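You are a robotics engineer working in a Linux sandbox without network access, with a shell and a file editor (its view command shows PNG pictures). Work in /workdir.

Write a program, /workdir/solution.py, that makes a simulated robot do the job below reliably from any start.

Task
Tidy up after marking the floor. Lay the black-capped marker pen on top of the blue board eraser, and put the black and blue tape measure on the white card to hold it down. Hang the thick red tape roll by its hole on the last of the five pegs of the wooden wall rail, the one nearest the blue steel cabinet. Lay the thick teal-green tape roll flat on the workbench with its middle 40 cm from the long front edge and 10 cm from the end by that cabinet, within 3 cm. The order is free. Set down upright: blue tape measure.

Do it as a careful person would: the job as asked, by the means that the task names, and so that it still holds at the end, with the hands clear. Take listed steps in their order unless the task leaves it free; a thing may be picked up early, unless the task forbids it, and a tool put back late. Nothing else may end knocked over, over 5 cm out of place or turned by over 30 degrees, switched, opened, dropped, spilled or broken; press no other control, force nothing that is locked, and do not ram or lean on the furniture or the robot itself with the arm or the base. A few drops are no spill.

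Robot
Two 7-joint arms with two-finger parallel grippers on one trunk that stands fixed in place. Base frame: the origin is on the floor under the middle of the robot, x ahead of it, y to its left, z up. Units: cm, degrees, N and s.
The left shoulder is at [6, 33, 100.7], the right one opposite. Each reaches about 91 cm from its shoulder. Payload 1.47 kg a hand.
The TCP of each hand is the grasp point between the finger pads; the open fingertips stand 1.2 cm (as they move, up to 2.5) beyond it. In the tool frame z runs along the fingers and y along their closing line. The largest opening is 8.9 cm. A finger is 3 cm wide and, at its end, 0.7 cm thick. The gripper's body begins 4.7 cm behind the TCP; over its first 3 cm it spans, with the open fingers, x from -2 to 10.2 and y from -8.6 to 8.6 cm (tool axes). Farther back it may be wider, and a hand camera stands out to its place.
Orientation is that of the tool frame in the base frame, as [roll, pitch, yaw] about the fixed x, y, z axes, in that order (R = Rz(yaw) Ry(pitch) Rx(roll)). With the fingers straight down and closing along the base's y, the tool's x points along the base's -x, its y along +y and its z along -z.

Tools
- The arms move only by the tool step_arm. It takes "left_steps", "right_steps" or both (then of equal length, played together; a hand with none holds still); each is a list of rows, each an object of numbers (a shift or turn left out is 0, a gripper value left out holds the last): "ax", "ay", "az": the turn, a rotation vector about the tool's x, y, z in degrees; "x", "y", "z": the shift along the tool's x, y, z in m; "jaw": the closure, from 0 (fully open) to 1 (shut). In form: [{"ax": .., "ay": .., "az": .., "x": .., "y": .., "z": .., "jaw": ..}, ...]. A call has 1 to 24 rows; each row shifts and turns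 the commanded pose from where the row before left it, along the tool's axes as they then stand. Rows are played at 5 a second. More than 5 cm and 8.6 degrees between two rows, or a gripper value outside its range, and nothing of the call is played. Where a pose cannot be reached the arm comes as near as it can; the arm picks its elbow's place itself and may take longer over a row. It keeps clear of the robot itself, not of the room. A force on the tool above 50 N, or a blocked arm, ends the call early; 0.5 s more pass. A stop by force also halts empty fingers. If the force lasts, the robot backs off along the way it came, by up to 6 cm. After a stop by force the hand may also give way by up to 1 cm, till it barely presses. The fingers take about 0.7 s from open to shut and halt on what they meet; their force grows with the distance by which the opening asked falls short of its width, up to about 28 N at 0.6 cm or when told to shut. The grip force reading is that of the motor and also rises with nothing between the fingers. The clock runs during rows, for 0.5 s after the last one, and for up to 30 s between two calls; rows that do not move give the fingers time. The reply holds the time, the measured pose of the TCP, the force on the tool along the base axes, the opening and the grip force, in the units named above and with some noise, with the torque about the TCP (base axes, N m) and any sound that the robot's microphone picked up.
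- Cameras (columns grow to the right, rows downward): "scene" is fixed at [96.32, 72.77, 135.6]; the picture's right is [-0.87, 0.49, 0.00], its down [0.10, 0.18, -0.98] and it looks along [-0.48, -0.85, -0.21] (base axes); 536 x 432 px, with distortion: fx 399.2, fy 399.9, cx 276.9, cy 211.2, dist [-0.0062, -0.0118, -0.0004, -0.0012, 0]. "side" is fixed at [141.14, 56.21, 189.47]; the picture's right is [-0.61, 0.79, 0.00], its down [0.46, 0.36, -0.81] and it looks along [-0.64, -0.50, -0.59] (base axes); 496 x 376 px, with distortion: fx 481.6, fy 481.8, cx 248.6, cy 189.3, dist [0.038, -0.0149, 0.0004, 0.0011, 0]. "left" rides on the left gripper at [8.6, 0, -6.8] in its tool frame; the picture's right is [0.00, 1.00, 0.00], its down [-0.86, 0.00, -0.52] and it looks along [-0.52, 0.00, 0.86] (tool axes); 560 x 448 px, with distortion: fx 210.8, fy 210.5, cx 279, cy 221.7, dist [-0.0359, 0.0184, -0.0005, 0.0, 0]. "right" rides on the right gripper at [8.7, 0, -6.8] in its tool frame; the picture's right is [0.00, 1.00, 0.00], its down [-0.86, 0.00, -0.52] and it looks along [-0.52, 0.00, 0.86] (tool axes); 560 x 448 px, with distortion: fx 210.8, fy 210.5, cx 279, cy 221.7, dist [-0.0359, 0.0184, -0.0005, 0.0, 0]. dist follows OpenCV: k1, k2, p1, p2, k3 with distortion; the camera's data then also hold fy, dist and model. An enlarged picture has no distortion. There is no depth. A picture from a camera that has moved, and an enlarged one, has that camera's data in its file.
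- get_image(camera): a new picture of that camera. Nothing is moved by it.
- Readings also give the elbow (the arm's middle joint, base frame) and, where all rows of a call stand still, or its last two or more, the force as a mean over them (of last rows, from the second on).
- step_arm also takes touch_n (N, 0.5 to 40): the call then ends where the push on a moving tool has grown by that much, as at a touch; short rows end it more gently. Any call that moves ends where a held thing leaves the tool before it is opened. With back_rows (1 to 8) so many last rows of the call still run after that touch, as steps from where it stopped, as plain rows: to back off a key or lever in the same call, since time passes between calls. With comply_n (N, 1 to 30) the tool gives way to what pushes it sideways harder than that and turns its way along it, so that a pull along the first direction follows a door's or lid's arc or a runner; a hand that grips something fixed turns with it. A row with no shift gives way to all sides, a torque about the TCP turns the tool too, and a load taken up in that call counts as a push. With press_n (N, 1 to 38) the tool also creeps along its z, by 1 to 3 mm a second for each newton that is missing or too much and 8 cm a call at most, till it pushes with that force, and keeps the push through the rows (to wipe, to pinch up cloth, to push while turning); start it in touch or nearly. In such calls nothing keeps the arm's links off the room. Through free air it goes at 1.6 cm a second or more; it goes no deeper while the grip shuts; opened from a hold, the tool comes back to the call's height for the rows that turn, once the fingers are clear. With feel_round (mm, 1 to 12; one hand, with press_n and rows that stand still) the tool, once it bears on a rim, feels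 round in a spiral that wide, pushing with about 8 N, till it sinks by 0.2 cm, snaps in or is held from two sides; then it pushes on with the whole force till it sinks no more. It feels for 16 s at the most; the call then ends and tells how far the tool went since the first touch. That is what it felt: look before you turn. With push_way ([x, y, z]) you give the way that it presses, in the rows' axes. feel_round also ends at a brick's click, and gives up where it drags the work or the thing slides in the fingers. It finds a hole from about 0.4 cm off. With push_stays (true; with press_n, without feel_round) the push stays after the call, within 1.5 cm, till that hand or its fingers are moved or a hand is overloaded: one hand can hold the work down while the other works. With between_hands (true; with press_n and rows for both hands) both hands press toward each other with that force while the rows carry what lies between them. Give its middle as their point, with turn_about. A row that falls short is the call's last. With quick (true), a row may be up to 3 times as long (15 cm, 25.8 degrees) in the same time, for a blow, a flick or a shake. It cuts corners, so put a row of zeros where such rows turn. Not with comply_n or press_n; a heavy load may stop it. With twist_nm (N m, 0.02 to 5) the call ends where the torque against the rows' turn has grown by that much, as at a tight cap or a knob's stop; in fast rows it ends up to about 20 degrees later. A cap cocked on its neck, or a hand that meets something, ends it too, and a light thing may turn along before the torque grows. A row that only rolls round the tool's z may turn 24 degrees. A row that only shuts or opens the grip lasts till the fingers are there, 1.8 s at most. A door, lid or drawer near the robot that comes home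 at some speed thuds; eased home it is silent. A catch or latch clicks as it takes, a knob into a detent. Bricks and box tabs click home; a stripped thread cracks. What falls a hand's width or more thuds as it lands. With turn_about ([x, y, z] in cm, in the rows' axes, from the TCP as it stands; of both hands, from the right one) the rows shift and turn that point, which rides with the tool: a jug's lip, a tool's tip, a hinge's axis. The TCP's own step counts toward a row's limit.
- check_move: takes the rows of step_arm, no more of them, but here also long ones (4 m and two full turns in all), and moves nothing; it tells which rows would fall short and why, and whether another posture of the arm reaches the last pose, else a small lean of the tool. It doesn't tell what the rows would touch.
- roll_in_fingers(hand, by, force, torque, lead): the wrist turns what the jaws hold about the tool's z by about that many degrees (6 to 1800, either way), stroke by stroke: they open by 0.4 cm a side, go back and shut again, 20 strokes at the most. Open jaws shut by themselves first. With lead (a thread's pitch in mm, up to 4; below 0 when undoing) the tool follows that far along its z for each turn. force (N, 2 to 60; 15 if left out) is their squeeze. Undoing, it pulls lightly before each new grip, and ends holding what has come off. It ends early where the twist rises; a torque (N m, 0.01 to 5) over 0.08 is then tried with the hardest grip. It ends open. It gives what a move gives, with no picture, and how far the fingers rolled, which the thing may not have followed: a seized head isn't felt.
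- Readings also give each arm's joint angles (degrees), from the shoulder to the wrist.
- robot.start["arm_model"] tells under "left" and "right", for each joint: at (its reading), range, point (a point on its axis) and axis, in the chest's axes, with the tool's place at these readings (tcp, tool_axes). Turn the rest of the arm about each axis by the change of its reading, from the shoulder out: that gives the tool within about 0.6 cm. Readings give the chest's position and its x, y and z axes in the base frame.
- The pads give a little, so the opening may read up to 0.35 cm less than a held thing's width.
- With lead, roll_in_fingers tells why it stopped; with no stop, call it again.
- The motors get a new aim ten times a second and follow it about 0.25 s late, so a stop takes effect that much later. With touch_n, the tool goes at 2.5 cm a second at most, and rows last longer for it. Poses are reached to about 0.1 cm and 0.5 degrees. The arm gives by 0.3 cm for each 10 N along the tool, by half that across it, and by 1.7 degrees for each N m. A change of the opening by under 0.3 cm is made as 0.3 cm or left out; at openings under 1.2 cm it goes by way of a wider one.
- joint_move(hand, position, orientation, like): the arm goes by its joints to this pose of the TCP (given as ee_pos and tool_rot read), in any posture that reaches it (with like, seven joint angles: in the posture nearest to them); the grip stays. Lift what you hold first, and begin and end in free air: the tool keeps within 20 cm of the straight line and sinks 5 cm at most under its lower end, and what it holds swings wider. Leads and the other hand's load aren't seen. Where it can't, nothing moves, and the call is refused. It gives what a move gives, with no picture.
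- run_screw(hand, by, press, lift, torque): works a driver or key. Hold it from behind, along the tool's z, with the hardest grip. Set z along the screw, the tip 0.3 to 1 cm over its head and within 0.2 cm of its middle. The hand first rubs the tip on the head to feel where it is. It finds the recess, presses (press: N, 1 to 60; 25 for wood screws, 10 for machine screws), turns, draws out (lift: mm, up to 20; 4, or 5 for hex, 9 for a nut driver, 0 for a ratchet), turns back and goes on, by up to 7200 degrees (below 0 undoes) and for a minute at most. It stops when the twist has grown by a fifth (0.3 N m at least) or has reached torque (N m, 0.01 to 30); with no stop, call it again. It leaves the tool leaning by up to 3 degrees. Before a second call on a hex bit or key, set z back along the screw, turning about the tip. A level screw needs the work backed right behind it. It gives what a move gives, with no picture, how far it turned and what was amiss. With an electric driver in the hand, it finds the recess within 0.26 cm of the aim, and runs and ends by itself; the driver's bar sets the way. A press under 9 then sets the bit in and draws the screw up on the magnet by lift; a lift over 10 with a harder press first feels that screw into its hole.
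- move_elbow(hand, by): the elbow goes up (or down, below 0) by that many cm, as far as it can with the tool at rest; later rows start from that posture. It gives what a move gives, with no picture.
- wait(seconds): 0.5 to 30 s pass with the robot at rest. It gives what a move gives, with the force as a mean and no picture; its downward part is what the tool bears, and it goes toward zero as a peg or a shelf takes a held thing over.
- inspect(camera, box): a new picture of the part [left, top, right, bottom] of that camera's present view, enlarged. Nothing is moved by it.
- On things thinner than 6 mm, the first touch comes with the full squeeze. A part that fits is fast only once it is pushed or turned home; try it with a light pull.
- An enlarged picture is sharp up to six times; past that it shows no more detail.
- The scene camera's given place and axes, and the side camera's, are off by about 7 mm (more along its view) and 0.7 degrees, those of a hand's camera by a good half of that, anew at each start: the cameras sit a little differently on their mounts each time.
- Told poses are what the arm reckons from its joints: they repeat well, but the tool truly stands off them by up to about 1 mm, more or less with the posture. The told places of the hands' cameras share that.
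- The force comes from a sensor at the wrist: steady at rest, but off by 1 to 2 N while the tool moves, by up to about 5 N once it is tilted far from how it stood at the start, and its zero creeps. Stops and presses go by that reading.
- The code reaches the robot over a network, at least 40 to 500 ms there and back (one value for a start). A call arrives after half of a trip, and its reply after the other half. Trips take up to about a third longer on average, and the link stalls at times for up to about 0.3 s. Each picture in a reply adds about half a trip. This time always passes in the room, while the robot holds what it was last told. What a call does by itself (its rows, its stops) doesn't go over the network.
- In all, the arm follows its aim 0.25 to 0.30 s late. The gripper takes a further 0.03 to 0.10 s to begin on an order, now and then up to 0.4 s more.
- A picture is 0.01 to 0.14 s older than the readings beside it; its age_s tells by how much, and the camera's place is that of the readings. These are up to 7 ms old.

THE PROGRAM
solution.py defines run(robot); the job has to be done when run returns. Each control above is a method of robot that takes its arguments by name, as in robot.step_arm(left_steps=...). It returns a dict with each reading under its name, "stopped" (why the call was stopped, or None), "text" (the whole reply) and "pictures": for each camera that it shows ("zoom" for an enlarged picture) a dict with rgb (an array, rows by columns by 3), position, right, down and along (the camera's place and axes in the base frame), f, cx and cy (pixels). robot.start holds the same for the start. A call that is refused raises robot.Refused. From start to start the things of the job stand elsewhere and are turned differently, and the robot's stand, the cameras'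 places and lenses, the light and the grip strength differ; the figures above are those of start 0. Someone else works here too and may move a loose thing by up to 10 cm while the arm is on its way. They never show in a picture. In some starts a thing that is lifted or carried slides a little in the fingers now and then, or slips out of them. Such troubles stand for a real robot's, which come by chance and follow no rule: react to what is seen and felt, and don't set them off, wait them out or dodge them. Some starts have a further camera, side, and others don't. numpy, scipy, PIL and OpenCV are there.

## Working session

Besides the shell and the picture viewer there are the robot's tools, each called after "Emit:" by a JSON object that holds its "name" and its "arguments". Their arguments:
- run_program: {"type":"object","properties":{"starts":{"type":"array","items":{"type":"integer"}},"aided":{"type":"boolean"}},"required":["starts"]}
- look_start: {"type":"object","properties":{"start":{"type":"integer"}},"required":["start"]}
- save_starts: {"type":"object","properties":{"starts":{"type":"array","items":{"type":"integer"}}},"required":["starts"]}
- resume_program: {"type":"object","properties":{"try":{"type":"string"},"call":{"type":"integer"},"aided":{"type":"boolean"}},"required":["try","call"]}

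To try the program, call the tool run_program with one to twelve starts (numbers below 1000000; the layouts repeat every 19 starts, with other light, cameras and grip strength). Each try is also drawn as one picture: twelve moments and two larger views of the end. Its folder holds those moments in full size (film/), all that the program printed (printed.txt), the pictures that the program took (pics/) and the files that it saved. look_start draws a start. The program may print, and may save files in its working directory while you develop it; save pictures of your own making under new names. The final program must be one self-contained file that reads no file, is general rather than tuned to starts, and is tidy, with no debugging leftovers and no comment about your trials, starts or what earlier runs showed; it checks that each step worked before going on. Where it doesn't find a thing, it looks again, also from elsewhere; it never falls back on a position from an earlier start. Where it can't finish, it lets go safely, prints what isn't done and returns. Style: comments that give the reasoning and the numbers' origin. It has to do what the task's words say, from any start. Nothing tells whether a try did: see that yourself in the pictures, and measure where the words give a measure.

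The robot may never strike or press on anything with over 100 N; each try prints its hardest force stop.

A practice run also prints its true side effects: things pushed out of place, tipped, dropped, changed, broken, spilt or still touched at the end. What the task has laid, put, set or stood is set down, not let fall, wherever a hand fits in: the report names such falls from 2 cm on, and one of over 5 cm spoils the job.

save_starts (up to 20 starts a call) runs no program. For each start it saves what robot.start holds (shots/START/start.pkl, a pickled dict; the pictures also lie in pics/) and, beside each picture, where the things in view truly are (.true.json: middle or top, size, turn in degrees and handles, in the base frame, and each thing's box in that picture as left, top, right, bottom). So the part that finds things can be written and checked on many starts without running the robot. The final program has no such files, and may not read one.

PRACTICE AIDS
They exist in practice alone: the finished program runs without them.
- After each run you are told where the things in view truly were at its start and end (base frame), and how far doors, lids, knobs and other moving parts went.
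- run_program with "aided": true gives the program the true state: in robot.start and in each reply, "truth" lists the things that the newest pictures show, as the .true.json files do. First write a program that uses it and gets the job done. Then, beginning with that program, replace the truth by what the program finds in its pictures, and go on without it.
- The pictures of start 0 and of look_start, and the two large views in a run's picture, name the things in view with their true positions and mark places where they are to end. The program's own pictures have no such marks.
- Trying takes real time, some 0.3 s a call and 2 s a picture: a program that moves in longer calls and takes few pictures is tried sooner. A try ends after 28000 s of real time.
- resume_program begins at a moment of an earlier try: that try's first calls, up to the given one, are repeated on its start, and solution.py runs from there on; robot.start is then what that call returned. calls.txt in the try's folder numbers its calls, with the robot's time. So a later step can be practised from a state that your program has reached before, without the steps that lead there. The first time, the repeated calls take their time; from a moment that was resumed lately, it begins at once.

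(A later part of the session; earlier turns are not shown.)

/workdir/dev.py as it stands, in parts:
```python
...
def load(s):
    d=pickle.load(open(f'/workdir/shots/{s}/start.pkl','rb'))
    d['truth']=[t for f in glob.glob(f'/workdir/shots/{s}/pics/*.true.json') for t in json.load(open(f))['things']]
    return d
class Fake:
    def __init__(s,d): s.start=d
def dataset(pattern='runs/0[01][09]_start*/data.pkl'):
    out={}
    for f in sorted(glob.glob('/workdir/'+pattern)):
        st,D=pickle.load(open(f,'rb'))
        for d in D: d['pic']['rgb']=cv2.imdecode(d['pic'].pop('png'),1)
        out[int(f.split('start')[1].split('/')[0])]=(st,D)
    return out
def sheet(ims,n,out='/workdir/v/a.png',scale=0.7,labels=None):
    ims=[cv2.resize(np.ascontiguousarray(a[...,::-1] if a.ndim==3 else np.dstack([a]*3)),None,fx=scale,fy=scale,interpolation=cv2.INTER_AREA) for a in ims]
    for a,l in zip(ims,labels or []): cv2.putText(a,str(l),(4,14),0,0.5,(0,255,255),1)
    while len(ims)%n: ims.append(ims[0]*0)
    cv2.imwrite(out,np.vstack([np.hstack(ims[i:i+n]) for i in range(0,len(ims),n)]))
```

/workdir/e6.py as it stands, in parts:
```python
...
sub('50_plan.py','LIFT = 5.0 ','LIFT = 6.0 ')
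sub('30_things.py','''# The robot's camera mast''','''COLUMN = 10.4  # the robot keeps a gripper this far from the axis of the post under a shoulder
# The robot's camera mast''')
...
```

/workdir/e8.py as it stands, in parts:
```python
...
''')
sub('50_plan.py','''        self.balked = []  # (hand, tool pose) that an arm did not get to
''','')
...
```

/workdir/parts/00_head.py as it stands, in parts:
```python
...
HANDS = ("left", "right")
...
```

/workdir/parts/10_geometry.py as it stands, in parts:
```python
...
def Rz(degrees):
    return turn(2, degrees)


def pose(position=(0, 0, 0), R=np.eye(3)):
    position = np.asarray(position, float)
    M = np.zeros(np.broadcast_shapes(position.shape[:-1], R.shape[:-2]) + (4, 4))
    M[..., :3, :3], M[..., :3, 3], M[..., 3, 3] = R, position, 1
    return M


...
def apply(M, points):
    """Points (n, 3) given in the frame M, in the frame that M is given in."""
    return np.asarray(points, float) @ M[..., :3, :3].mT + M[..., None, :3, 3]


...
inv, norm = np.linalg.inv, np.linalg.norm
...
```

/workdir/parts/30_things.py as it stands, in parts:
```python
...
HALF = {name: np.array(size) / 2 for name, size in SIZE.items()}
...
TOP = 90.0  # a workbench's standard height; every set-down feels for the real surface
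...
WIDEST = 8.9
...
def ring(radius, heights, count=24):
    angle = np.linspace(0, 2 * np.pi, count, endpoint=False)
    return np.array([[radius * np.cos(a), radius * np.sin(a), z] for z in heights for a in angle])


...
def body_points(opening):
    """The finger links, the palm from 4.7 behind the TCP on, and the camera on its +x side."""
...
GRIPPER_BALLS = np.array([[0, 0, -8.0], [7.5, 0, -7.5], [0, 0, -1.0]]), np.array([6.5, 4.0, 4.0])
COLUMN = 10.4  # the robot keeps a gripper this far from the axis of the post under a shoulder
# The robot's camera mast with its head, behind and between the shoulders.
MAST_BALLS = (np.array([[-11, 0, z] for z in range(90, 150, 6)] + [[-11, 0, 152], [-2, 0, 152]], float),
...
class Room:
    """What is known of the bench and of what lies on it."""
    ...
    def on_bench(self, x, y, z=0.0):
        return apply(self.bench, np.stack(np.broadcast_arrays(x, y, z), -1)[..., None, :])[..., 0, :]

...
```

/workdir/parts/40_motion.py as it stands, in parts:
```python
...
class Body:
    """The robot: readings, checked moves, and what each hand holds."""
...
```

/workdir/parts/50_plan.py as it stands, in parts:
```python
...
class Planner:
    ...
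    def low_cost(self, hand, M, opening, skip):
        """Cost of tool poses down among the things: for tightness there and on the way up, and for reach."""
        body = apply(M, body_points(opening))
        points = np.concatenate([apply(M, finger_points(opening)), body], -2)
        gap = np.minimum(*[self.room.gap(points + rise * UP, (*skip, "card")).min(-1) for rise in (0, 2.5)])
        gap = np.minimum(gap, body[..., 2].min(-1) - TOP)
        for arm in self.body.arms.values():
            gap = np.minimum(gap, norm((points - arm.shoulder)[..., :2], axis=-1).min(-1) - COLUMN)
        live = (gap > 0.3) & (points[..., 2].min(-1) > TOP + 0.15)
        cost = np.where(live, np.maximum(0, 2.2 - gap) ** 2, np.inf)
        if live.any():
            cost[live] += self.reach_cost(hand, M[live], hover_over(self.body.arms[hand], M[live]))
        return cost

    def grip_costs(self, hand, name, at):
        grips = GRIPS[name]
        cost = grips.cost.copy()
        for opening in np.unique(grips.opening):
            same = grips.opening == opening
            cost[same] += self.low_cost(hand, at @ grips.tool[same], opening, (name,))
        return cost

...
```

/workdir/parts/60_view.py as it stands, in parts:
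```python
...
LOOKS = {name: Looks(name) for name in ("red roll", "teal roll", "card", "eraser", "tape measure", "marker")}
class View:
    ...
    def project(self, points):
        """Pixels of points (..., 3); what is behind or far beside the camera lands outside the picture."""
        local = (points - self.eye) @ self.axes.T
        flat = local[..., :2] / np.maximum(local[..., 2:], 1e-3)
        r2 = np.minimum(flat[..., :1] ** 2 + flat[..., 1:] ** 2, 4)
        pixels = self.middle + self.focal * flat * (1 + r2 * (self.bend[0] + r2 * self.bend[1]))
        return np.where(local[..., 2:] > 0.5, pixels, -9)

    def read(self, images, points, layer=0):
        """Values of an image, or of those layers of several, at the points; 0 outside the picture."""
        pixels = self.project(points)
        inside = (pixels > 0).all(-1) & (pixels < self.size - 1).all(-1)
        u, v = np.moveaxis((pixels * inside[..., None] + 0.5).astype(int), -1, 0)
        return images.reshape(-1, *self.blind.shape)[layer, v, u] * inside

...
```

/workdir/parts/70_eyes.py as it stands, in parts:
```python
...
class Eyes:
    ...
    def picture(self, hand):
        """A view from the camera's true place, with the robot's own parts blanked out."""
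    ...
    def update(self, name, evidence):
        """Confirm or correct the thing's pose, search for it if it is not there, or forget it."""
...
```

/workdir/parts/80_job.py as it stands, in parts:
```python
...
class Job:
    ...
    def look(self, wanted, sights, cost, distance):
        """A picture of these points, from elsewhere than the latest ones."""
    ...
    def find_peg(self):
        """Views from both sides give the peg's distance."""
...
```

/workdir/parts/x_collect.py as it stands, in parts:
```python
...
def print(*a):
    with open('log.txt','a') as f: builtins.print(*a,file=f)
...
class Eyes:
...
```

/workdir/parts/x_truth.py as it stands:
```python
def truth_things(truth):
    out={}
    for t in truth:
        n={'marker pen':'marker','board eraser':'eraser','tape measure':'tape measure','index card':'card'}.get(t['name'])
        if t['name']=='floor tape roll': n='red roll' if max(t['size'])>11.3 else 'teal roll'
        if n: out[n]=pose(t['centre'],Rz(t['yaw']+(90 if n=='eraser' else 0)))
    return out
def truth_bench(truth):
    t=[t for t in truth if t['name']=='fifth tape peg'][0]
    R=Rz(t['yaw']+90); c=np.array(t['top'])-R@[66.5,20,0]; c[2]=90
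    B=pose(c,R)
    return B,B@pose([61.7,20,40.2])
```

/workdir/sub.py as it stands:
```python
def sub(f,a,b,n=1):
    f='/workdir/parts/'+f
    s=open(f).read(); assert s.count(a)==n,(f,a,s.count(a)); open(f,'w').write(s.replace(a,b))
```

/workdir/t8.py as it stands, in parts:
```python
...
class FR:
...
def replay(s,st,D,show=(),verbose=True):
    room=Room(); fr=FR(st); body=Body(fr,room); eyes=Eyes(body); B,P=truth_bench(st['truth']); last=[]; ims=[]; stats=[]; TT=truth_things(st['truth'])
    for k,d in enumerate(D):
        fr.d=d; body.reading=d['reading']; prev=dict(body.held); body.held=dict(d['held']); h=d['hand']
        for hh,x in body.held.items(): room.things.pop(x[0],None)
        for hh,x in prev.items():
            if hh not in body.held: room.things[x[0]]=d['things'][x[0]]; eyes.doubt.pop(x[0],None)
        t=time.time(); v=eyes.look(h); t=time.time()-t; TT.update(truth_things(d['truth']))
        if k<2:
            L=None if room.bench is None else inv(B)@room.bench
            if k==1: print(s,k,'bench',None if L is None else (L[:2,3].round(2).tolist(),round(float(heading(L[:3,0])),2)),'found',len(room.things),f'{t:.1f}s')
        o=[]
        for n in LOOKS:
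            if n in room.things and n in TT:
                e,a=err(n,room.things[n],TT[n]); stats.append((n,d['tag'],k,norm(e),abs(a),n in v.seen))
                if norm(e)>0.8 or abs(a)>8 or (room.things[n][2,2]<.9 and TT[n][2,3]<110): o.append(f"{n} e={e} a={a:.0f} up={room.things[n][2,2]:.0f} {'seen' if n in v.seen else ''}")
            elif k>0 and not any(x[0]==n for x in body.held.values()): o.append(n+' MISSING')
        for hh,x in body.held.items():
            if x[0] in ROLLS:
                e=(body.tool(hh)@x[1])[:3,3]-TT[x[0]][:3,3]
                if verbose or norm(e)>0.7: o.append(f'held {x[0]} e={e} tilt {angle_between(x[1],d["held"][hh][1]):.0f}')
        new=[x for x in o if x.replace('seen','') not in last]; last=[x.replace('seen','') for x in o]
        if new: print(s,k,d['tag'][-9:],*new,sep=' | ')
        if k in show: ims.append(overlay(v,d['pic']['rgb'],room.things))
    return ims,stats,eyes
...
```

Emit:
{"name": "run_program", "arguments": {"starts": [3,16,2,9,17,19,5,27,15,18], "aided": true}}

```text
start 3: the program ran to its end; ended at 174 s after 103 calls; force stops 0; side effects: none; picture: runs/013_start3/film.png
truly, at the start (base frame, cm): marker pen middle [36.5, 2.4, 90.9], turned -130.0 degrees; board eraser middle [52.0, 1.2, 91.5], turned 16.0 degrees; tape measure middle [50.4, -14.2, 93.3], turned -160.0 degrees; index card middle [69.6, 5.8, 90.1], turned -50.0 degrees; floor tape roll middle [70.1, -14.7, 92.5], turned 176.0 degrees; fifth tape peg top [89.4, -32.9, 130.6], turned -135.0 degrees; floor tape roll middle [55.8, 19.7, 92.5], turned 57.0 degrees; workbench top top [143.2, 44.2, 90.0], turned 135.0 degrees; rubber stamp middle [44.5, -37.5, 93.8], turned -135.0 degrees; lid middle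 [51.6, -70.0, 108.3], turned 135.0 degrees
truly, at the end (base frame, cm): marker pen middle [51.9, 1.1, 93.9], turned -74.0 degrees; board eraser middle [52.0, 1.2, 91.5], turned 16.0 degrees; tape measure middle [69.6, 5.9, 93.6], turned 175.0 degrees; index card middle [69.6, 5.8, 90.1], turned -50.0 degrees; floor tape roll middle [88.5, -31.9, 127.0], turned -134.0 degrees; fifth tape peg top [89.4, -32.9, 130.6], turned -135.0 degrees; floor tape roll middle [63.6, -21.1, 92.5], turned 1.0 degrees; lid middle [51.6, -70.0, 108.3], turned 135.0 degrees; first aid cabinet door middle [40.0, -74.1, 148.0], turned to 0.0 degrees (shut 0.0, open 105.0); rubber stamp middle [44.5, -37.5, 93.8], turned -135.0 degrees; drink bottle middle [51.6, -70.0, 99.4], turned 135.0 degrees
truly, parts that move: first aid cabinet door turns from 0 (shut) to 105 (open) degrees: 0 at the start, 0 to 0 on the way, 0 at the end; top drawer slides from 0 (shut) to 455 (open) mm: 0 at the start, 0 to 0 on the way, 0 at the end; second drawer slides from 0 (shut) to 455 (open) mm: 0 at the start, 0 to 0 on the way, 0 at the end; equipment cleaner bottle trigger turns from 0 (shut) to 20 (open) degrees: -0 at the start, -0 to -0 on the way, -0 at the end

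start 16: the program ran to its end; ended at 213 s after 121 calls; force stops 0; side effects: none; picture: runs/013_start16/film.png
truly, at the start (base frame, cm): marker pen middle [22.7, 26.7, 90.9], turned 66.0 degrees; board eraser middle [36.5, 24.1, 91.5], turned -180.0 degrees; tape measure middle [55.6, 21.9, 93.3], turned -172.0 degrees; index card middle [45.8, 34.1, 90.1], turned -164.0 degrees; floor tape roll middle [61.5, 35.1, 92.5], turned -16.0 degrees; fifth tape peg top [86.5, 35.0, 130.6], turned -90.0 degrees; floor tape roll middle [44.7, 52.9, 92.5], turned 177.0 degrees; workbench top top [70.0, 127.5, 90.0], turned -180.0 degrees
truly, at the end (base frame, cm): marker pen middle [36.6, 24.0, 93.9], turned 90.0 degrees; board eraser middle [36.5, 24.1, 91.5], turned -180.0 degrees; tape measure middle [45.9, 34.0, 93.6], turned -164.0 degrees; index card middle [45.8, 34.1, 90.1], turned -164.0 degrees; floor tape roll middle [85.2, 35.0, 127.0], turned -89.0 degrees; fifth tape peg top [86.5, 35.0, 130.6], turned -90.0 degrees; floor tape roll middle [60.1, 24.9, 92.5], turned 119.0 degrees
truly, parts that move: second drawer slides from 0 (shut) to 455 (open) mm: 0 at the start, 0 to 0 on the way, 0 at the end; first aid cabinet door turns from 0 (shut) to 105 (open) degrees: 0 at the start, 0 to 0 on the way, 0 at the end; top drawer slides from 0 (shut) to 455 (open) mm: 0 at the start, 0 to 0 on the way, 0 at the end

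start 2: the program ran to its end; ended at 162 s after 92 calls; force stops 0; side effects: none; picture: runs/013_start2/film.png
truly, at the start (base frame, cm): marker pen middle [26.4, 25.0, 90.9], turned -101.0 degrees; board eraser middle [34.5, 30.2, 91.5], turned -6.0 degrees; tape measure middle [46.7, 34.0, 93.3], turned 117.0 degrees; index card middle [45.7, 53.6, 90.1], turned 128.0 degrees; floor tape roll middle [63.3, 32.6, 92.5], turned 61.0 degrees; fifth tape peg top [86.5, 40.0, 130.6], turned -90.0 degrees; floor tape roll middle [27.8, 45.1, 92.5], turned 13.0 degrees; workbench top top [70.0, 132.5, 90.0], turned -180.0 degrees
truly, at the end (base frame, cm): marker pen middle [34.4, 30.2, 93.9], turned -96.0 degrees; board eraser middle [34.5, 30.2, 91.5], turned -6.0 degrees; tape measure middle [45.7, 53.5, 93.6], turned 128.0 degrees; index card middle [45.7, 53.6, 90.1], turned 128.0 degrees; floor tape roll middle [85.2, 40.1, 127.0], turned 95.0 degrees; fifth tape peg top [86.5, 40.0, 130.6], turned -90.0 degrees; floor tape roll middle [60.0, 29.9, 92.5], turned -77.0 degrees; workbench top top [70.0, 132.5, 90.0], turned -180.0 degrees
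truly, parts that move: second drawer slides from 0 (shut) to 455 (open) mm: 0 at the start, 0 to 0 on the way, 0 at the end; first aid cabinet door turns from 0 (shut) to 105 (open) degrees: 0 at the start, 0 to 0 on the way, 0 at the end

start 9: the program ran to its end; ended at 162 s after 94 calls; force stops 0; side effects: none; picture: runs/013_start9/film.png
truly, at the start (base frame, cm): marker pen middle [25.8, 21.6, 90.9], turned -134.0 degrees; board eraser middle [38.8, 22.8, 91.5], turned 2.0 degrees; tape measure middle [51.1, 40.6, 93.3], turned 99.0 degrees; index card middle [62.5, 50.6, 90.1], turned -156.0 degrees; floor tape roll middle [61.5, 27.5, 92.5], turned 150.0 degrees; fifth tape peg top [86.5, 35.0, 130.6], turned -90.0 degrees; floor tape roll middle [40.3, 40.0, 92.5], turned 156.0 degrees; workbench top top [70.0, 127.5, 90.0], turned -180.0 degrees
truly, at the end (base frame, cm): marker pen middle [38.8, 22.7, 93.9], turned -88.0 degrees; board eraser middle [38.8, 22.8, 91.5], turned 2.0 degrees; tape measure middle [62.6, 50.4, 93.6], turned 69.0 degrees; index card middle [62.5, 50.6, 90.1], turned -156.0 degrees; floor tape roll middle [85.2, 35.0, 127.0], turned -92.0 degrees; fifth tape peg top [86.5, 35.0, 130.6], turned -90.0 degrees; floor tape roll middle [59.9, 24.7, 92.5], turned 107.0 degrees
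truly, parts that move: second drawer slides from 0 (shut) to 455 (open) mm: 0 at the start, 0 to 0 on the way, 0 at the end; equipment cleaner bottle trigger turns from 0 (shut) to 20 (open) degrees: -0 at the start, -0 to -0 on the way, -0 at the end; kitchen scale tare button slides from 0 (shut) to 2 (open) mm: -0 at the start, -0 to -0 on the way, -0 at the end; first aid cabinet door turns from 0 (shut) to 105 (open) degrees: 0 at the start, 0 to 0 on the way, 0 at the end

start 17: the program ran to its end; ended at 225 s after 116 calls; force stops 0; side effects: none; picture: runs/013_start17/film.png
truly, at the start (base frame, cm): marker pen middle [22.8, 30.6, 90.9], turned 111.0 degrees; board eraser middle [36.5, 34.1, 91.5], turned -180.0 degrees; tape measure middle [45.4, 29.7, 93.3], turned -111.0 degrees; index card middle [44.3, 51.9, 90.1], turned 174.0 degrees; floor tape roll middle [61.6, 33.0, 92.5], turned -151.0 degrees; fifth tape peg top [86.5, 45.0, 130.6], turned -90.0 degrees; floor tape roll middle [27.9, 47.3, 92.5], turned -3.0 degrees; workbench top top [70.0, 137.5, 90.0], turned -180.0 degrees
truly, at the end (base frame, cm): marker pen middle [36.6, 34.1, 93.9], turned 90.0 degrees; board eraser middle [36.5, 34.1, 91.5], turned 180.0 degrees; tape measure middle [44.3, 51.9, 93.6], turned -36.0 degrees; index card middle [44.3, 51.9, 90.1], turned 174.0 degrees; floor tape roll middle [85.3, 45.0, 127.0], turned 96.0 degrees; fifth tape peg top [86.5, 45.0, 130.6], turned -90.0 degrees; floor tape roll middle [60.0, 35.0, 92.5], turned -1.0 degrees; workbench top top [70.0, 137.5, 90.0], turned -180.0 degrees
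truly, parts that move: top drawer slides from 0 (shut) to 455 (open) mm: 0 at the start, 0 to 0 on the way, 0 at the end; equipment cleaner bottle trigger turns from 0 (shut) to 20 (open) degrees: -0 at the start, -0 to -0 on the way, -0 at the end; second drawer slides from 0 (shut) to 455 (open) mm: 0 at the start, 0 to 0 on the way, 0 at the end; first aid cabinet door turns from 0 (shut) to 105 (open) degrees: 0 at the start, 0 to 0 on the way, 0 at the end

start 19: the program ran to its end; ended at 231 s after 110 calls; force stops 0; side effects: none; picture: runs/013_start19/film.png
truly, at the start (base frame, cm): marker pen middle [38.2, 1.7, 90.9], turned 46.0 degrees; board eraser middle [46.4, -5.2, 91.5], turned 135.0 degrees; tape measure middle [56.1, -22.0, 93.3], turned 176.0 degrees; index card middle [69.0, 4.9, 90.1], turned -106.0 degrees; floor tape roll middle [72.6, -16.8, 92.5], turned -172.0 degrees; fifth tape peg top [89.4, -32.9, 130.6], turned -135.0 degrees; floor tape roll middle [49.3, 11.4, 92.5], turned 128.0 degrees
truly, at the end (base frame, cm): marker pen middle [46.5, -5.3, 93.9], turned 45.0 degrees; board eraser middle [46.4, -5.2, 91.5], turned 135.0 degrees; tape measure middle [68.9, 4.9, 93.6], turned 44.0 degrees; index card middle [69.0, 4.9, 90.1], turned -106.0 degrees; floor tape roll middle [89.2, -32.6, 126.9], turned -135.0 degrees; fifth tape peg top [89.4, -32.9, 130.6], turned -135.0 degrees; floor tape roll middle [63.5, -21.3, 92.5], turned 76.0 degrees; lid middle [51.6, -70.0, 108.3], turned 135.0 degrees; first aid cabinet door middle [40.0, -74.1, 148.0], turned to 0.0 degrees (shut 0.0, open 105.0); rubber stamp middle [44.5, -37.5, 93.8], turned -135.0 degrees; drink bottle middle [51.6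, -70.0, 99.4], turned 135.0 degrees
truly, parts that move: top drawer slides from 0 (shut) to 455 (open) mm: 0 at the start, 0 to 0 on the way, 0 at the end; second drawer slides from 0 (shut) to 455 (open) mm: 0 at the start, 0 to 0 on the way, 0 at the end; first aid cabinet door turns from 0 (shut) to 105 (open) degrees: 0 at the start, 0 to 0 on the way, 0 at the end

start 5: the program ran to its end; ended at 172 s after 99 calls; force stops 0; side effects: none; picture: runs/013_start5/film.png
truly, at the start (base frame, cm): marker pen middle [39.2, 2.8, 90.9], turned -27.0 degrees; board eraser middle [47.4, -10.7, 91.5], turned 35.0 degrees; tape measure middle [69.1, -12.2, 93.3], turned -21.0 degrees; index card middle [78.8, -6.3, 90.1], turned -25.0 degrees; floor tape roll middle [63.4, -26.8, 92.5], turned -8.0 degrees; fifth tape peg top [85.9, -36.4, 130.6], turned -135.0 degrees; floor tape roll middle [52.0, 9.1, 92.5], turned -129.0 degrees; workbench top top [139.7, 40.7, 90.0], turned 135.0 degrees
truly, at the end (base frame, cm): marker pen middle [47.3, -10.8, 93.9], turned -55.0 degrees; board eraser middle [47.4, -10.7, 91.5], turned 35.0 degrees; tape measure middle [78.9, -6.3, 93.6], turned 5.0 degrees; index card middle [78.8, -6.3, 90.1], turned -25.0 degrees; floor tape roll middle [85.0, -35.6, 127.0], turned 44.0 degrees; fifth tape peg top [85.9, -36.4, 130.6], turned -135.0 degrees; floor tape roll middle [60.1, -24.7, 92.5], turned -150.0 degrees; rubber stamp middle [41.0, -41.0, 93.8], turned -135.0 degrees; lid middle [48.1, -73.5, 108.3], turned 135.0 degrees; first aid cabinet door middle [36.5, -77.6, 148.0], turned to 0.0 degrees (shut 0.0, open 105.0); drink bottle middle [48.1, -73.5, 99.4], turned 135.0 degrees
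truly, parts that move: first aid cabinet door turns from 0 (shut) to 105 (open) degrees: 0 at the start, 0 to 0 on the way, 0 at the end; top drawer slides from 0 (shut) to 455 (open) mm: 0 at the start, 0 to 0 on the way, 0 at the end; second drawer slides from 0 (shut) to 455 (open) mm: 0 at the start, 0 to 0 on the way, 0 at the end

start 27: the program ran to its end; ended at 184 s after 104 calls; force stops 0; side effects: none; picture: runs/013_start27/film.png
truly, at the start (base frame, cm): marker pen middle [44.8, 5.4, 90.9], turned -134.0 degrees; board eraser middle [51.0, -19.4, 91.5], turned 47.0 degrees; tape measure middle [57.1, -14.3, 93.3], turned 127.0 degrees; index card middle [80.0, 2.8, 90.1], turned -114.0 degrees; floor tape roll middle [67.5, -23.4, 92.5], turned -124.0 degrees; fifth tape peg top [93.0, -36.4, 130.6], turned -135.0 degrees; floor tape roll middle [60.5, 3.1, 92.5], turned 97.0 degrees; workbench top top [146.7, 40.7, 90.0], turned 135.0 degrees
truly, at the end (base frame, cm): marker pen middle [51.1, -19.3, 93.9], turned 137.0 degrees; board eraser middle [51.0, -19.4, 91.5], turned 47.0 degrees; tape measure middle [80.1, 2.9, 93.6], turned 157.0 degrees; index card middle [79.9, 2.8, 90.1], turned -114.0 degrees; floor tape roll middle [93.1, -36.5, 126.9], turned -144.0 degrees; fifth tape peg top [93.0, -36.4, 130.6], turned -135.0 degrees; floor tape roll middle [67.2, -24.8, 92.5], turned 75.0 degrees; rubber stamp middle [48.1, -41.0, 93.8], turned -135.0 degrees; lid middle [55.2, -73.5, 108.3], turned 135.0 degrees; first aid cabinet door middle [43.6, -77.6, 148.0], turned to 0.0 degrees (shut 0.0, open 105.0)
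truly, parts that move: top drawer slides from 0 (shut) to 455 (open) mm: 0 at the start, 0 to 0 on the way, 0 at the end; second drawer slides from 0 (shut) to 455 (open) mm: 0 at the start, 0 to 0 on the way, 0 at the end; equipment cleaner bottle trigger turns from 0 (shut) to 20 (open) degrees: -0 at the start, -0 to -0 on the way, -0 at the end; first aid cabinet door turns from 0 (shut) to 105 (open) degrees: 0 at the start, 0 to 0 on the way, 0 at the end

start 15: the program ran to its end; ended at 202 s after 96 calls; force stops 0; side effects: none; picture: runs/013_start15/film.png
truly, at the start (base frame, cm): marker pen middle [39.5, -1.7, 90.9], turned -160.0 degrees; board eraser middle [47.2, -13.3, 91.5], turned 49.0 degrees; tape measure middle [80.6, -22.5, 93.3], turned -99.0 degrees; index card middle [70.7, -6.8, 90.1], turned 109.0 degrees; floor tape roll middle [67.2, -24.7, 92.5], turned -45.0 degrees; fifth tape peg top [93.0, -36.4, 130.6], turned -135.0 degrees; floor tape roll middle [55.2, 9.2, 92.5], turned -89.0 degrees
truly, at the end (base frame, cm): marker pen middle [47.3, -13.2, 93.9], turned 139.0 degrees; board eraser middle [47.2, -13.3, 91.5], turned 49.0 degrees; tape measure middle [70.8, -6.8, 93.6], turned -71.0 degrees; index card middle [70.7, -6.8, 90.1], turned 109.0 degrees; floor tape roll middle [93.9, -37.3, 126.9], turned 50.0 degrees; fifth tape peg top [93.0, -36.4, 130.6], turned -135.0 degrees; floor tape roll middle [67.1, -24.5, 92.5], turned -149.0 degrees; rubber stamp middle [48.1, -41.0, 93.8], turned -135.0 degrees; lid middle [55.2, -73.5, 108.3], turned 135.0 degrees; first aid cabinet door middle [43.6, -77.6, 148.0], turned to 0.0 degrees (shut 0.0, open 105.0)
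truly, parts that move: top drawer slides from 0 (shut) to 455 (open) mm: 0 at the start, 0 to 0 on the way, 0 at the end; second drawer slides from 0 (shut) to 455 (open) mm: 0 at the start, 0 to 0 on the way, 0 at the end; first aid cabinet door turns from 0 (shut) to 105 (open) degrees: 0 at the start, 0 to 0 on the way, 0 at the end

start 18: the program ran to its end; ended at 237 s after 112 calls; force stops 0; side effects: none; picture: runs/013_start18/film.png
truly, at the start (base frame, cm): marker pen middle [40.9, 5.8, 90.9], turned -61.0 degrees; board eraser middle [51.4, -8.3, 91.5], turned 80.0 degrees; tape measure middle [77.8, -8.9, 93.3], turned -41.0 degrees; index card middle [68.7, 2.8, 90.1], turned 35.0 degrees; floor tape roll middle [71.1, -18.2, 92.5], turned 177.0 degrees; fifth tape peg top [93.0, -29.3, 130.6], turned -135.0 degrees; floor tape roll middle [58.9, 15.8, 92.5], turned 41.0 degrees; rubber stamp middle [48.1, -33.9, 93.8], turned -135.0 degrees; lid middle [55.2, -66.5, 108.3], turned 135.0 degrees
truly, at the end (base frame, cm): marker pen middle [51.4, -8.4, 93.8], turned -10.0 degrees; board eraser middle [51.4, -8.3, 91.5], turned 80.0 degrees; tape measure middle [68.7, 2.9, 93.6], turned -9.0 degrees; index card middle [68.7, 2.8, 90.1], turned 35.0 degrees; floor tape roll middle [92.0, -28.3, 127.0], turned -122.0 degrees; fifth tape peg top [93.0, -29.3, 130.6], turned -135.0 degrees; floor tape roll middle [67.2, -17.4, 92.5], turned 1.0 degrees; first aid cabinet door middle [43.6, -70.5, 148.0], turned to 0.0 degrees (shut 0.0, open 105.0); lid middle [55.2, -66.5, 108.3], turned 135.0 degrees; rubber stamp middle [48.1, -33.9, 93.8], turned -135.0 degrees; drink bottle middle [55.2, -66.5, 99.4], turned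 135.0 degrees
truly, parts that move: first aid cabinet door turns from 0 (shut) to 105 (open) degrees: 0 at the start, 0 to 0 on the way, 0 at the end; top drawer slides from 0 (shut) to 455 (open) mm: 0 at the start, 0 to 0 on the way, 0 at the end; equipment cleaner bottle trigger turns from 0 (shut) to 20 (open) degrees: -0 at the start, -0 to -0 on the way, -0 at the end
```

```bash
cd /workdir && for d in runs/013_*; do echo "== $d: $(grep -c look $d/log.txt) looks"; grep -v '^[0-9]*s ' $d/log.txt; done; sed -i "s#runs/0\[01\]\[09\]_start#runs/013_start#" dev.py; cat > v1.py <<'E'
exec(open('dev.py').read())
S=dataset()
ims=[];lab=[]
for s in (3,16,9):
    for k in (0,1,2,3):
        ims.append(S[s][1][k]['pic']['rgb']); lab.append(f'{s}/{k}')
sheet(ims,4,scale=0.75,labels=lab)
print([(k,d['tag']) for k,d in enumerate(S[3][1])])
E
python v1.py
```

```text
== runs/013_start15: 6 looks
  moved red roll [ 92.2 -35.7 127.1] [ 93.9 -37.3 126.9]
All four things are in place.
== runs/013_start16: 6 looks
At 135 s: the right arm fell short of its pose.
At 144 s: the right arm fell short of its pose.
At 153 s: the right arm fell short of its pose.
At 164 s: the right arm fell short of its pose.
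At 166 s: the right arm fell short of its pose.
All four things are in place.
== runs/013_start17: 6 looks
At 159 s: the right arm fell short of its pose.
At 173 s: the right arm fell short of its pose.
All four things are in place.
== runs/013_start18: 6 looks
  moved marker [40.9  5.8 90.9] [46.1  5.8 90.8]
At 180 s: the fingers met something on the way to the marker.
All four things are in place.
== runs/013_start19: 6 looks
At 107 s: the tape measure slipped out of the fingers.
All four things are in place.
== runs/013_start2: 6 looks
All four things are in place.
== runs/013_start27: 6 looks
  moved red roll [ 92.2 -35.6 127. ] [ 93.1 -36.5 126.9]
All four things are in place.
== runs/013_start3: 6 looks
All four things are in place.
== runs/013_start5: 6 looks
All four things are in place.
== runs/013_start9: 6 looks
All four things are in place.
[(0, 'find_bench/look_down'), (1, 'find_bench/look_down'), (2, 'find_peg/look_at_rail'), (3, 'find_peg/look_at_rail'), (4, 'move/take'), (5, 'move/take'), (6, 'move/hang'), (7, 'move/hang'), (8, 'move/take'), (9, 'move/take'), (10, 'move/put'), (11, 'move/put'), (12, 'move/take'), (13, 'move/take'), (14, 'move/put'), (15, 'move/put'), (16, 'move/take'), (17, 'move/take'), (18, 'move/put'), (19, 'move/put'), (20, 'check/look_down'), (21, 'check/look_at_rail')]
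```

View /workdir/v/a.png

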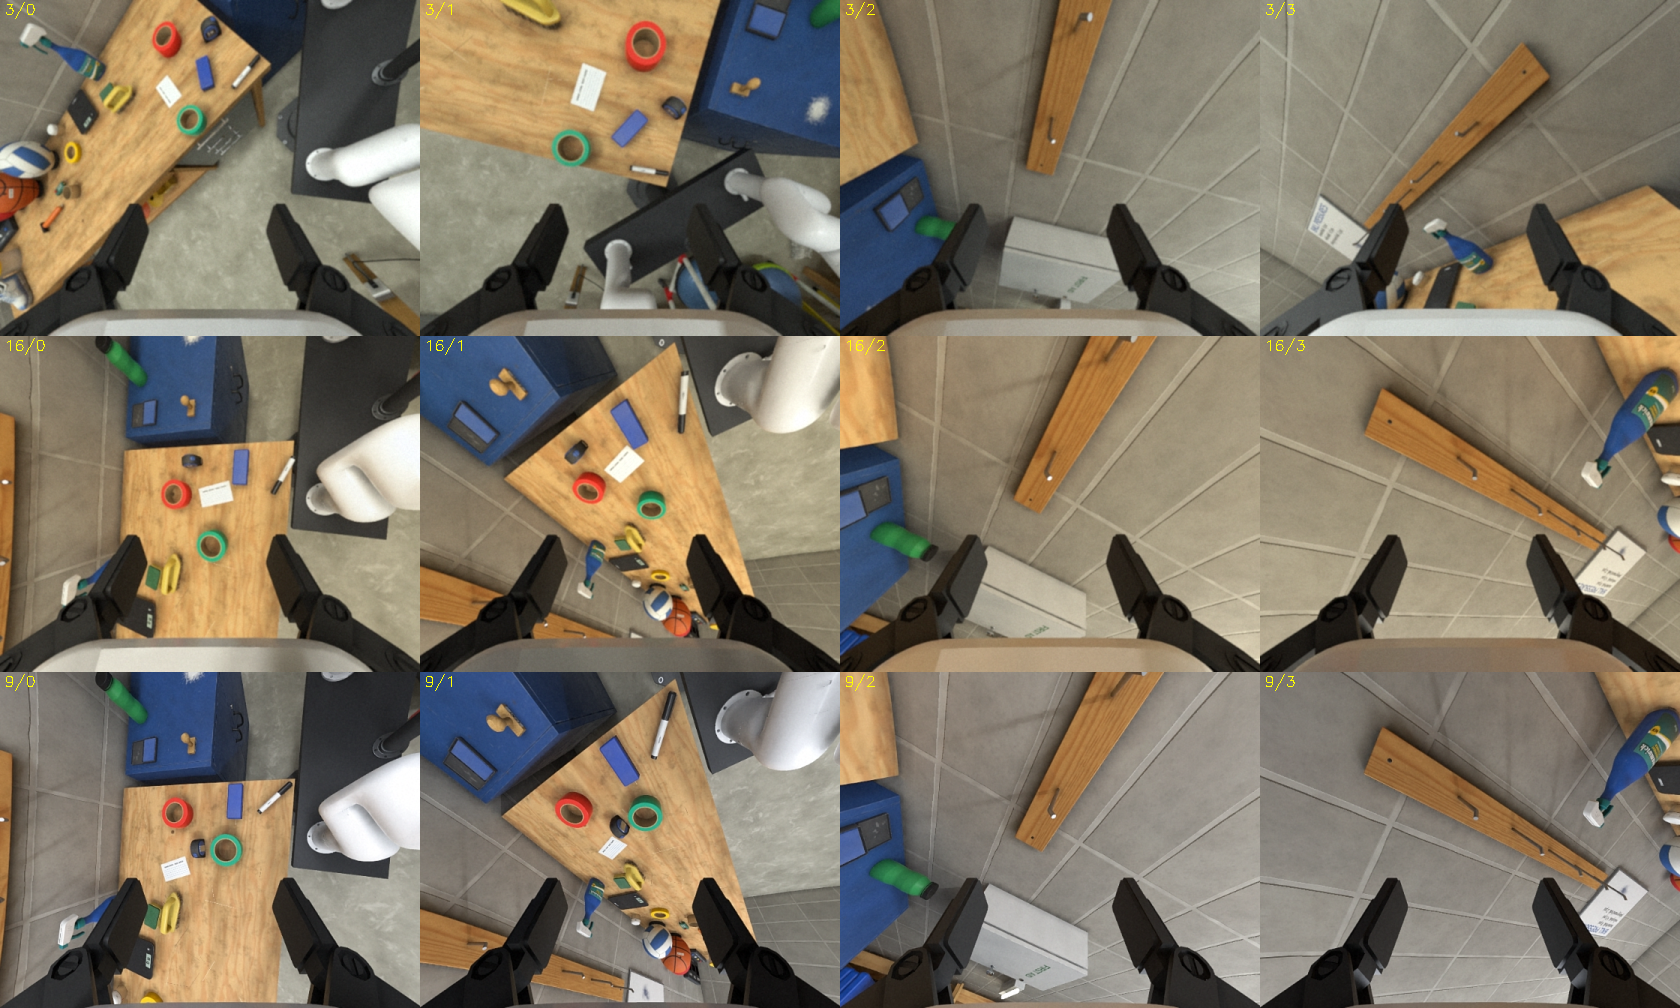

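```bash
cd /workdir && grep -A14 'At 135' runs/013_start16/log.txt | cut -c1-140; grep -B2 'At 135' runs/013_start16/log.txt| cut -c1-140; echo; grep -B2 -A6 'At 159' runs/013_start17/log.txt | cut -c1-140; sed -n '68,100p' runs/013_start16/calls.txt | cut -c1-220
```

```text
At 135 s: the right arm fell short of its pose.
136s attempt/recover right [ 23.8  26.4 101.3] [ 60.  31.  20.  68. -10.  82.  13.]
At 144 s: the right arm fell short of its pose.
145s attempt/recover right [ 23.2  27.  103.1] [  51.   38.   40.   61.  -23.   89. -161.]
At 153 s: the right arm fell short of its pose.
154s attempt/recover right [ 21.1  23.1 108.8] [73. 23.  3. 67. -1. 90.  9.]
At 164 s: the right arm fell short of its pose.
165s attempt/recover right [ 20.   16.9 105. ] [  54.    9.   22.   93.   -2.   80. -154.]
At 166 s: the right arm fell short of its pose.
168s attempt/recover right [ 20.   16.9 105. ] [  54.    9.   22.   93.   -2.   80. -154.]
174s move/take left [ 22.7  26.7 100.7] [-22. -64.   1. 155.   1.  89.  92.]
181s move/take left [22.8 26.7 92.7] [-22. -67.   1. 169.   1.  78.  92.]
187s move/put left [ 36.5  24.1 101.7] [-14. -32.  -2. 138.  -1.  74.  75.]
199s move/put left [ 36.5  24.1 103.8] [-15. -32.  -1. 134.  -1.  78.  74.]
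202s check/look_down left [ 36.5  35.  132.5] [  4. -20.   0.  76.  -0. 115.   4.]
110s move/put left [ 56.1  22.8 100. ] [  2.   7. -14. 103.   2.  70.  47.]
122s move/put left [ 56.1  22.8 102. ] [  1.   7. -14. 100.   2.  73.  48.]
At 135 s: the right arm fell short of its pose.

144s move/put left [ 63.2  38.1 101.9] [  20.   20.  -19.   83.    6.   77. -134.]
153s move/take right [ 24.3  26.6 101. ] [ 63.  23.  10.  82.   2.  67. -40.]
At 159 s: the right arm fell short of its pose.
162s attempt/recover right [ 23.3  27.9 101.1] [ 64.  26.  11.  78.   2.  68. -38.]
167s move/take right [ 24.1  26.7 100.9] [ 66.  24.   6.  81.   4.  68. 140.]
At 173 s: the right arm fell short of its pose.
175s attempt/recover right [ 23.3  27.9 101. ] [ 67.  25.   6.  78.   4.  68. 141.]
185s move/take left [ 23.5  28.8 101. ] [-29. -57.   4. 151.  10.  93.  42.]
192s move/take left [23.4 28.8 93. ] [-28. -58.   5. 164.  11.  81.  40.]
68 127.0 s joint_move
69 132.8 s step_arm
70 134.8 s step_arm
71 135.8 s step_arm
72 136.0 s get_image
73 137.9 s joint_move
74 142.2 s joint_move
75 144.0 s step_arm
76 145.0 s step_arm
77 145.2 s get_image
78 147.7 s joint_move
79 151.9 s joint_move
80 153.2 s step_arm
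81 154.2 s step_arm
82 154.4 s get_image
83 156.0 s joint_move
84 161.8 s step_arm
85 163.8 s step_arm
86 164.8 s step_arm
87 165.0 s get_image
88 166.5 s step_arm
89 167.5 s step_arm
90 167.8 s get_image
91 170.0 s joint_move
92 171.9 s joint_move
93 174.4 s joint_move
94 174.6 s get_image
95 175.8 s step_arm
96 177.1 s step_arm
97 181.2 s step_arm
98 181.4 s get_image
99 183.0 s step_arm
100 184.8 s step_arm
```

```bash
cd /workdir && cat > e9.py <<'E'
from sub import sub
sub('50_plan.py','''        for arm in self.body.arms.values():
            gap = np.minimum(gap, norm((points - arm.shoulder)[..., :2], axis=-1).min(-1) - COLUMN)
        live = (gap > 0.3) & (points[..., 2].min(-1) > TOP + 0.15)
''','''        wide = apply(M, np.vstack([body_points(WIDEST), ring(6.5, (-8, -18), 8)]))
        to_post = norm((wide - self.body.arms[HANDS[hand == "left"]].shoulder)[..., :2], axis=-1).min(-1)
        live = (gap > 0.3) & (points[..., 2].min(-1) > TOP + 0.15) & (to_post > POST)
''')
sub('30_things.py','''COLUMN = 10.4  # the robot keeps a gripper this far from the axis of the post under a shoulder
''','''POST = 12.2  # check_move keeps a gripper about this far from the axis of the other arm's shoulder post
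''')
E
python e9.py; cat > t14.py <<'E'
import sys
exec(open('dev.py').read())
for s in (16,17,3,15):
    d=load(s); room=Room(); T=truth_things(d['truth']); room.bench,room.peg=truth_bench(d['truth']); b=Body(Fake(d),room); P=Planner(b)
    print(s,room.bench[:2,3])
    for n,us,vs in (('marker',(1.5,3,5,8),(2,6,10,14,18,22,26)),):
        for u in us:
            o=[]
            for v in vs:
                c=[min(P.grip_costs(h,n,pose(room.on_bench(u,v,HALF[n][2]),Rz(a))).min() for h in HANDS) for a in range(0,180,30)]
                o.append(''.join('X' if not np.isfinite(x) else str(min(9,int(x))) for x in c))
            print(n,u,*o)
print(b.arms['left'].limits.T, b.arms['left'].straight)
E
python t14.py
```

```text
16 [20. 15.]
marker 1.5 000000 013000 124211 234422 445553 444444 444444
marker 3 000000 001000 013200 114411 344421 444444 333333
marker 5 000000 000000 001000 003200 223322 333333 333333
marker 8 000000 000000 000000 000000 211112 222222 222222
17 [20. 25.]
marker 1.5 124422 345542 455554 444444 333444 333333 222222
marker 3 114411 124421 444444 334444 333333 222222 222222
marker 5 003100 003310 333433 333333 222222 222222 111111
marker 8 000000 000000 221122 222222 222222 111111 111111
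3 [28.2 -0. ]
marker 1.5 000000 000000 000000 000000 000000 000000 000000
marker 3 000000 000000 000000 000000 000000 000000 000000
marker 5 000000 000000 000000 000000 000000 000000 000000
marker 8 000000 000000 000000 000000 000000 000000 000000
15 [31.8 -3.5]
marker 1.5 000000 000000 000000 000000 000000 000000 000000
marker 3 000000 000000 000000 000000 000000 000000 000000
marker 5 000000 000000 000000 000000 000000 000000 000000
marker 8 000000 000000 000000 000000 000000 000000 000000
[[-175. -116. -175.   -3. -175.  -95. -175.]
 [ 175.  118.  175.  181.  175.  178.  175.]] 22.930190080082653
```

```bash
cd /workdir && python - <<'E'
s=open('t8.py').read()
s=s.replace("""        t=time.time(); v=eyes.look(h)""","""        if k==4 and room.peg is None and room.bench is not None:
            eyes.find_peg(wall); print(s,'peg',None if room.peg is None else (inv(P)@room.peg)[:3,3].round(2).tolist())
        t=time.time(); v=eyes.look(h); wall=[*wall[-1:],v]""").replace("last=[]; ims=[]","last=[]; wall=[]; ims=[]")
open('t8.py','w').write(s)
E
timeout 570 python t8.py 2>&1 | cut -c1-200
```

```text
15 | 0 | look_down | tape measure e=[ 1.7 -0.1 -1.7] a=85 up=0 seen
15 1 bench ([0.18, -0.06], 0.13) found 6 0.9s
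15 peg [0.18, -0.07, -0.05]
15 | 4 | move/take | tape measure e=[-0.1  0.1  0. ] a=10 up=1 seen
15 | 11 | move/put | tape measure MISSING
    15 clutter 840 [] 10
16 1 bench ([-0.5, -0.72], 0.1) found 5 2.6s
16 | 1 | look_down | marker MISSING
16 peg [0.14, 0.24, -0.4]
16 | 4 | move/take | card e=[1.1 0.4 0. ] a=0 up=1 seen | marker e=[23.8  6.1  0. ] a=-71 up=1 seen
16 | 9 | move/take | marker e=[25.8  5.4  0. ] a=-15 up=1 seen
16 | 10 | move/put | marker MISSING
16 | 15 | move/put | marker MISSING
16 | 16 | t/recover | marker e=[16.9  9.1  0. ] a=42 up=1 seen
16 | 22 | move/take | eraser e=[-0.   1.9  0. ] a=9 up=1 seen
16 | 25 | look_down | tape measure MISSING
    16 clutter 841 [[41.5, 47.5], [42.5, 47.5], [43.5, 47.5]] 14
17 1 bench ([-0.14, 0.03], -0.07) found 6 1.9s
17 peg [-0.1, 0.04, -0.0]
17 | 9 | move/take | marker MISSING
17 | 11 | move/put | marker e=[21.  18.8  0. ] a=62 up=1 seen
17 | 20 | move/take | tape measure e=[ 0.6  0.9 -0.2] a=-2 up=1 seen
17 | 24 | look_down | tape measure MISSING
    17 clutter 189 [] 10
18 1 bench ([-0.04, 0.14], -0.28) found 5 0.6s
18 | 1 | look_down | marker MISSING
18 peg [0.34, -0.18, -0.06]
18 | 5 | move/take | marker e=[ 21.6 -24.2   0. ] a=82 up=1 seen
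18 | 8 | move/take | marker e=[33.6 -3.   0. ] a=-84 up=1 seen
18 | 10 | move/put | marker MISSING
18 | 11 | move/put | tape measure MISSING
    18 clutter 106 [] 10
19 | 0 | look_down | card e=[0.9 0.3 0. ] a=-1 up=1 seen
19 1 bench ([0.18, 0.23], -0.31) found 6 0.5s
19 peg [0.17, 0.02, 0.2]
19 | 4 | move/take | marker e=[-0.4  1.2  0. ] a=-7 up=1 seen
19 | 5 | move/take | tape measure e=[-0.1  0.5  0. ] a=-12 up=1 seen
19 | 8 | move/take | marker e=[-0.1  0.9  0. ] a=-10 up=1 seen
19 | 9 | move/take | marker MISSING
19 | 10 | t/recover | marker e=[32.2 -1.3  0. ] a=-41 up=1 seen
19 | 11 | move/take | marker MISSING
19 | 16 | move/take | marker e=[1.7 4.4 0. ] a=-35 up=1 seen
19 | 18 | move/put | tape measure e=[ 0.7 -1.4  0.6] a=-12 up=1 seen
19 | 22 | move/put | tape measure MISSING
19 | 23 | look_down | tape measure e=[49.5  7.2 -0.2] a=80 up=1 seen
    19 clutter 748 [] 12
2 1 bench ([-0.22, -0.16], -0.43) found 6 0.5s
2 peg [0.18, 0.09, -0.03]
2 | 5 | move/take | tape measure e=[-0.8  0.1  0. ] a=8 up=1 seen
2 | 16 | move/take | eraser e=[-1.2 -0.3  0. ] a=0 up=1 seen | marker e=[-1.6 -0.5  0. ] a=-1 up=1 seen
2 | 17 | move/take | eraser e=[-0.8 -0.4  0. ] a=0 up=1 seen | marker e=[-1.6 -0.5  0. ] a=-2 up=1 seen
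2 | 20 | look_down | tape measure MISSING
    2 clutter 458 [] 8
27 1 bench ([-0.43, -0.13], 0.21) found 6 0.5s
27 peg [0.19, -0.0, -0.15]
27 | 12 | move/take | tape measure e=[-0.7 -1.1  0.5] a=-22 up=1 seen
27 | 20 | look_down | tape measure MISSING
    27 clutter 856 [] 8
3 1 bench ([0.19, -0.1], -0.04) found 6 1.7s
3 peg [0.44, 0.19, -0.15]
3 | 4 | move/take | marker e=[-1.1 -0.2  0. ] a=11 up=1 seen
3 | 14 | move/put | marker e=[-1.5 -0.1  0. ] a=20 up=1 seen
3 | 15 | move/put | marker e=[-0.6 -0.2  0. ] a=11 up=1 seen
    3 clutter 216 [] 7
5 1 bench ([-0.17, -0.13], -0.33) found 6 0.5s
5 peg [0.1, -0.0, 0.17]
5 | 4 | move/take | tape measure e=[-0.  -0.1  0. ] a=-21 up=1 seen
5 | 5 | move/take | card e=[-2.1  1.7  0. ] a=1 up=1 seen
    5 clutter 898 [] 9
9 1 bench ([0.26, -0.28], 0.03) found 6 0.5s
9 peg [0.28, 0.3, 0.2]
9 | 15 | move/put | eraser e=[-3.   1.5  0. ] a=-68 up=1 seen
    9 clutter 765 [] 8
red roll 57 [[0.25, 0.5, 0.78], [0.0, 0.0, 0.0]]
teal roll 93 [[0.14, 0.51, 0.65], [0.0, 0.0, 0.0]]
card 87 [[0.19, 0.49, 2.74], [0.0, 1.0, 2.0]]
eraser 116 [[0.3, 0.56, 3.39], [0.0, 1.0, 68.0]]
tape measure 65 [[0.29, 0.76, 49.99], [3.0, 9.2, 85.0]]
marker 98 [[0.31, 1.55, 33.76], [1.0, 11.0, 84.0]]
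```

```bash
cd /workdir && cat > v2.py <<'E'
import sys
exec(open('t8.py').read().split("if __name__")[0])
S=dataset(); n=sys.argv[1]; ims=[]; lab=[]
for a in sys.argv[2:]:
    s,k=map(int,a.split('/')); st,D=S[s]
    room=Room(); fr=FR(st); body=Body(fr,room); eyes=Eyes(body); TT=truth_things(st['truth'])
    for j,d in enumerate(D[:k+1]):
        TT.update(truth_things(d['truth']))
        if j<4 or j==k: fr.d=d; body.reading=d['reading']; v=eyes.picture(d['hand'])
    M=TT[n]; px=v.project(apply(M,LOOKS[n].points)); c=(px.min(0)+px.max(0))/2; r=max((px.max(0)-px.min(0)).max()*0.7,22); z=200/(2*r)
    A=np.array([[z,0,100-z*c[0]],[0,z,100-z*c[1]]])
    im=cv2.warpAffine(v.rgb,A,(200,200),flags=cv2.INTER_CUBIC)
    C=v.colour; cl=sum(C[q][...,None]*np.array(col) for q,col in dict(dark=(0,0,0),white=(255,255,255),blue=(0,0,255),wood=(160,110,40),red=(255,0,0),teal=(0,255,0)).items())+np.maximum(0,1-sum(C.values()))[...,None]*np.array((255,0,255))
    cl=cv2.warpAffine(cl.clip(0,255).astype(np.uint8),A,(200,200),flags=cv2.INTER_NEAREST)
    h=cv2.convexHull(((px-c)*z+100).astype(np.int32)); cv2.polylines(cl,[h],True,(0,255,255),1); cv2.polylines(im,[h],True,(0,255,255),1)
    ims+=[im,cl]; lab+=[f'{a} d={norm(M[:3,3]-v.eye):.0f}','']
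sheet(ims,8,scale=1,labels=lab)
E
python v2.py marker 16/0 16/1 18/0 18/1 17/9 19/4 19/8 19/9 19/16 2/16 2/17 3/4 3/14 3/16 3/17 3/19 3/20 5/1 5/16 5/20
```

```text
(no output)
```

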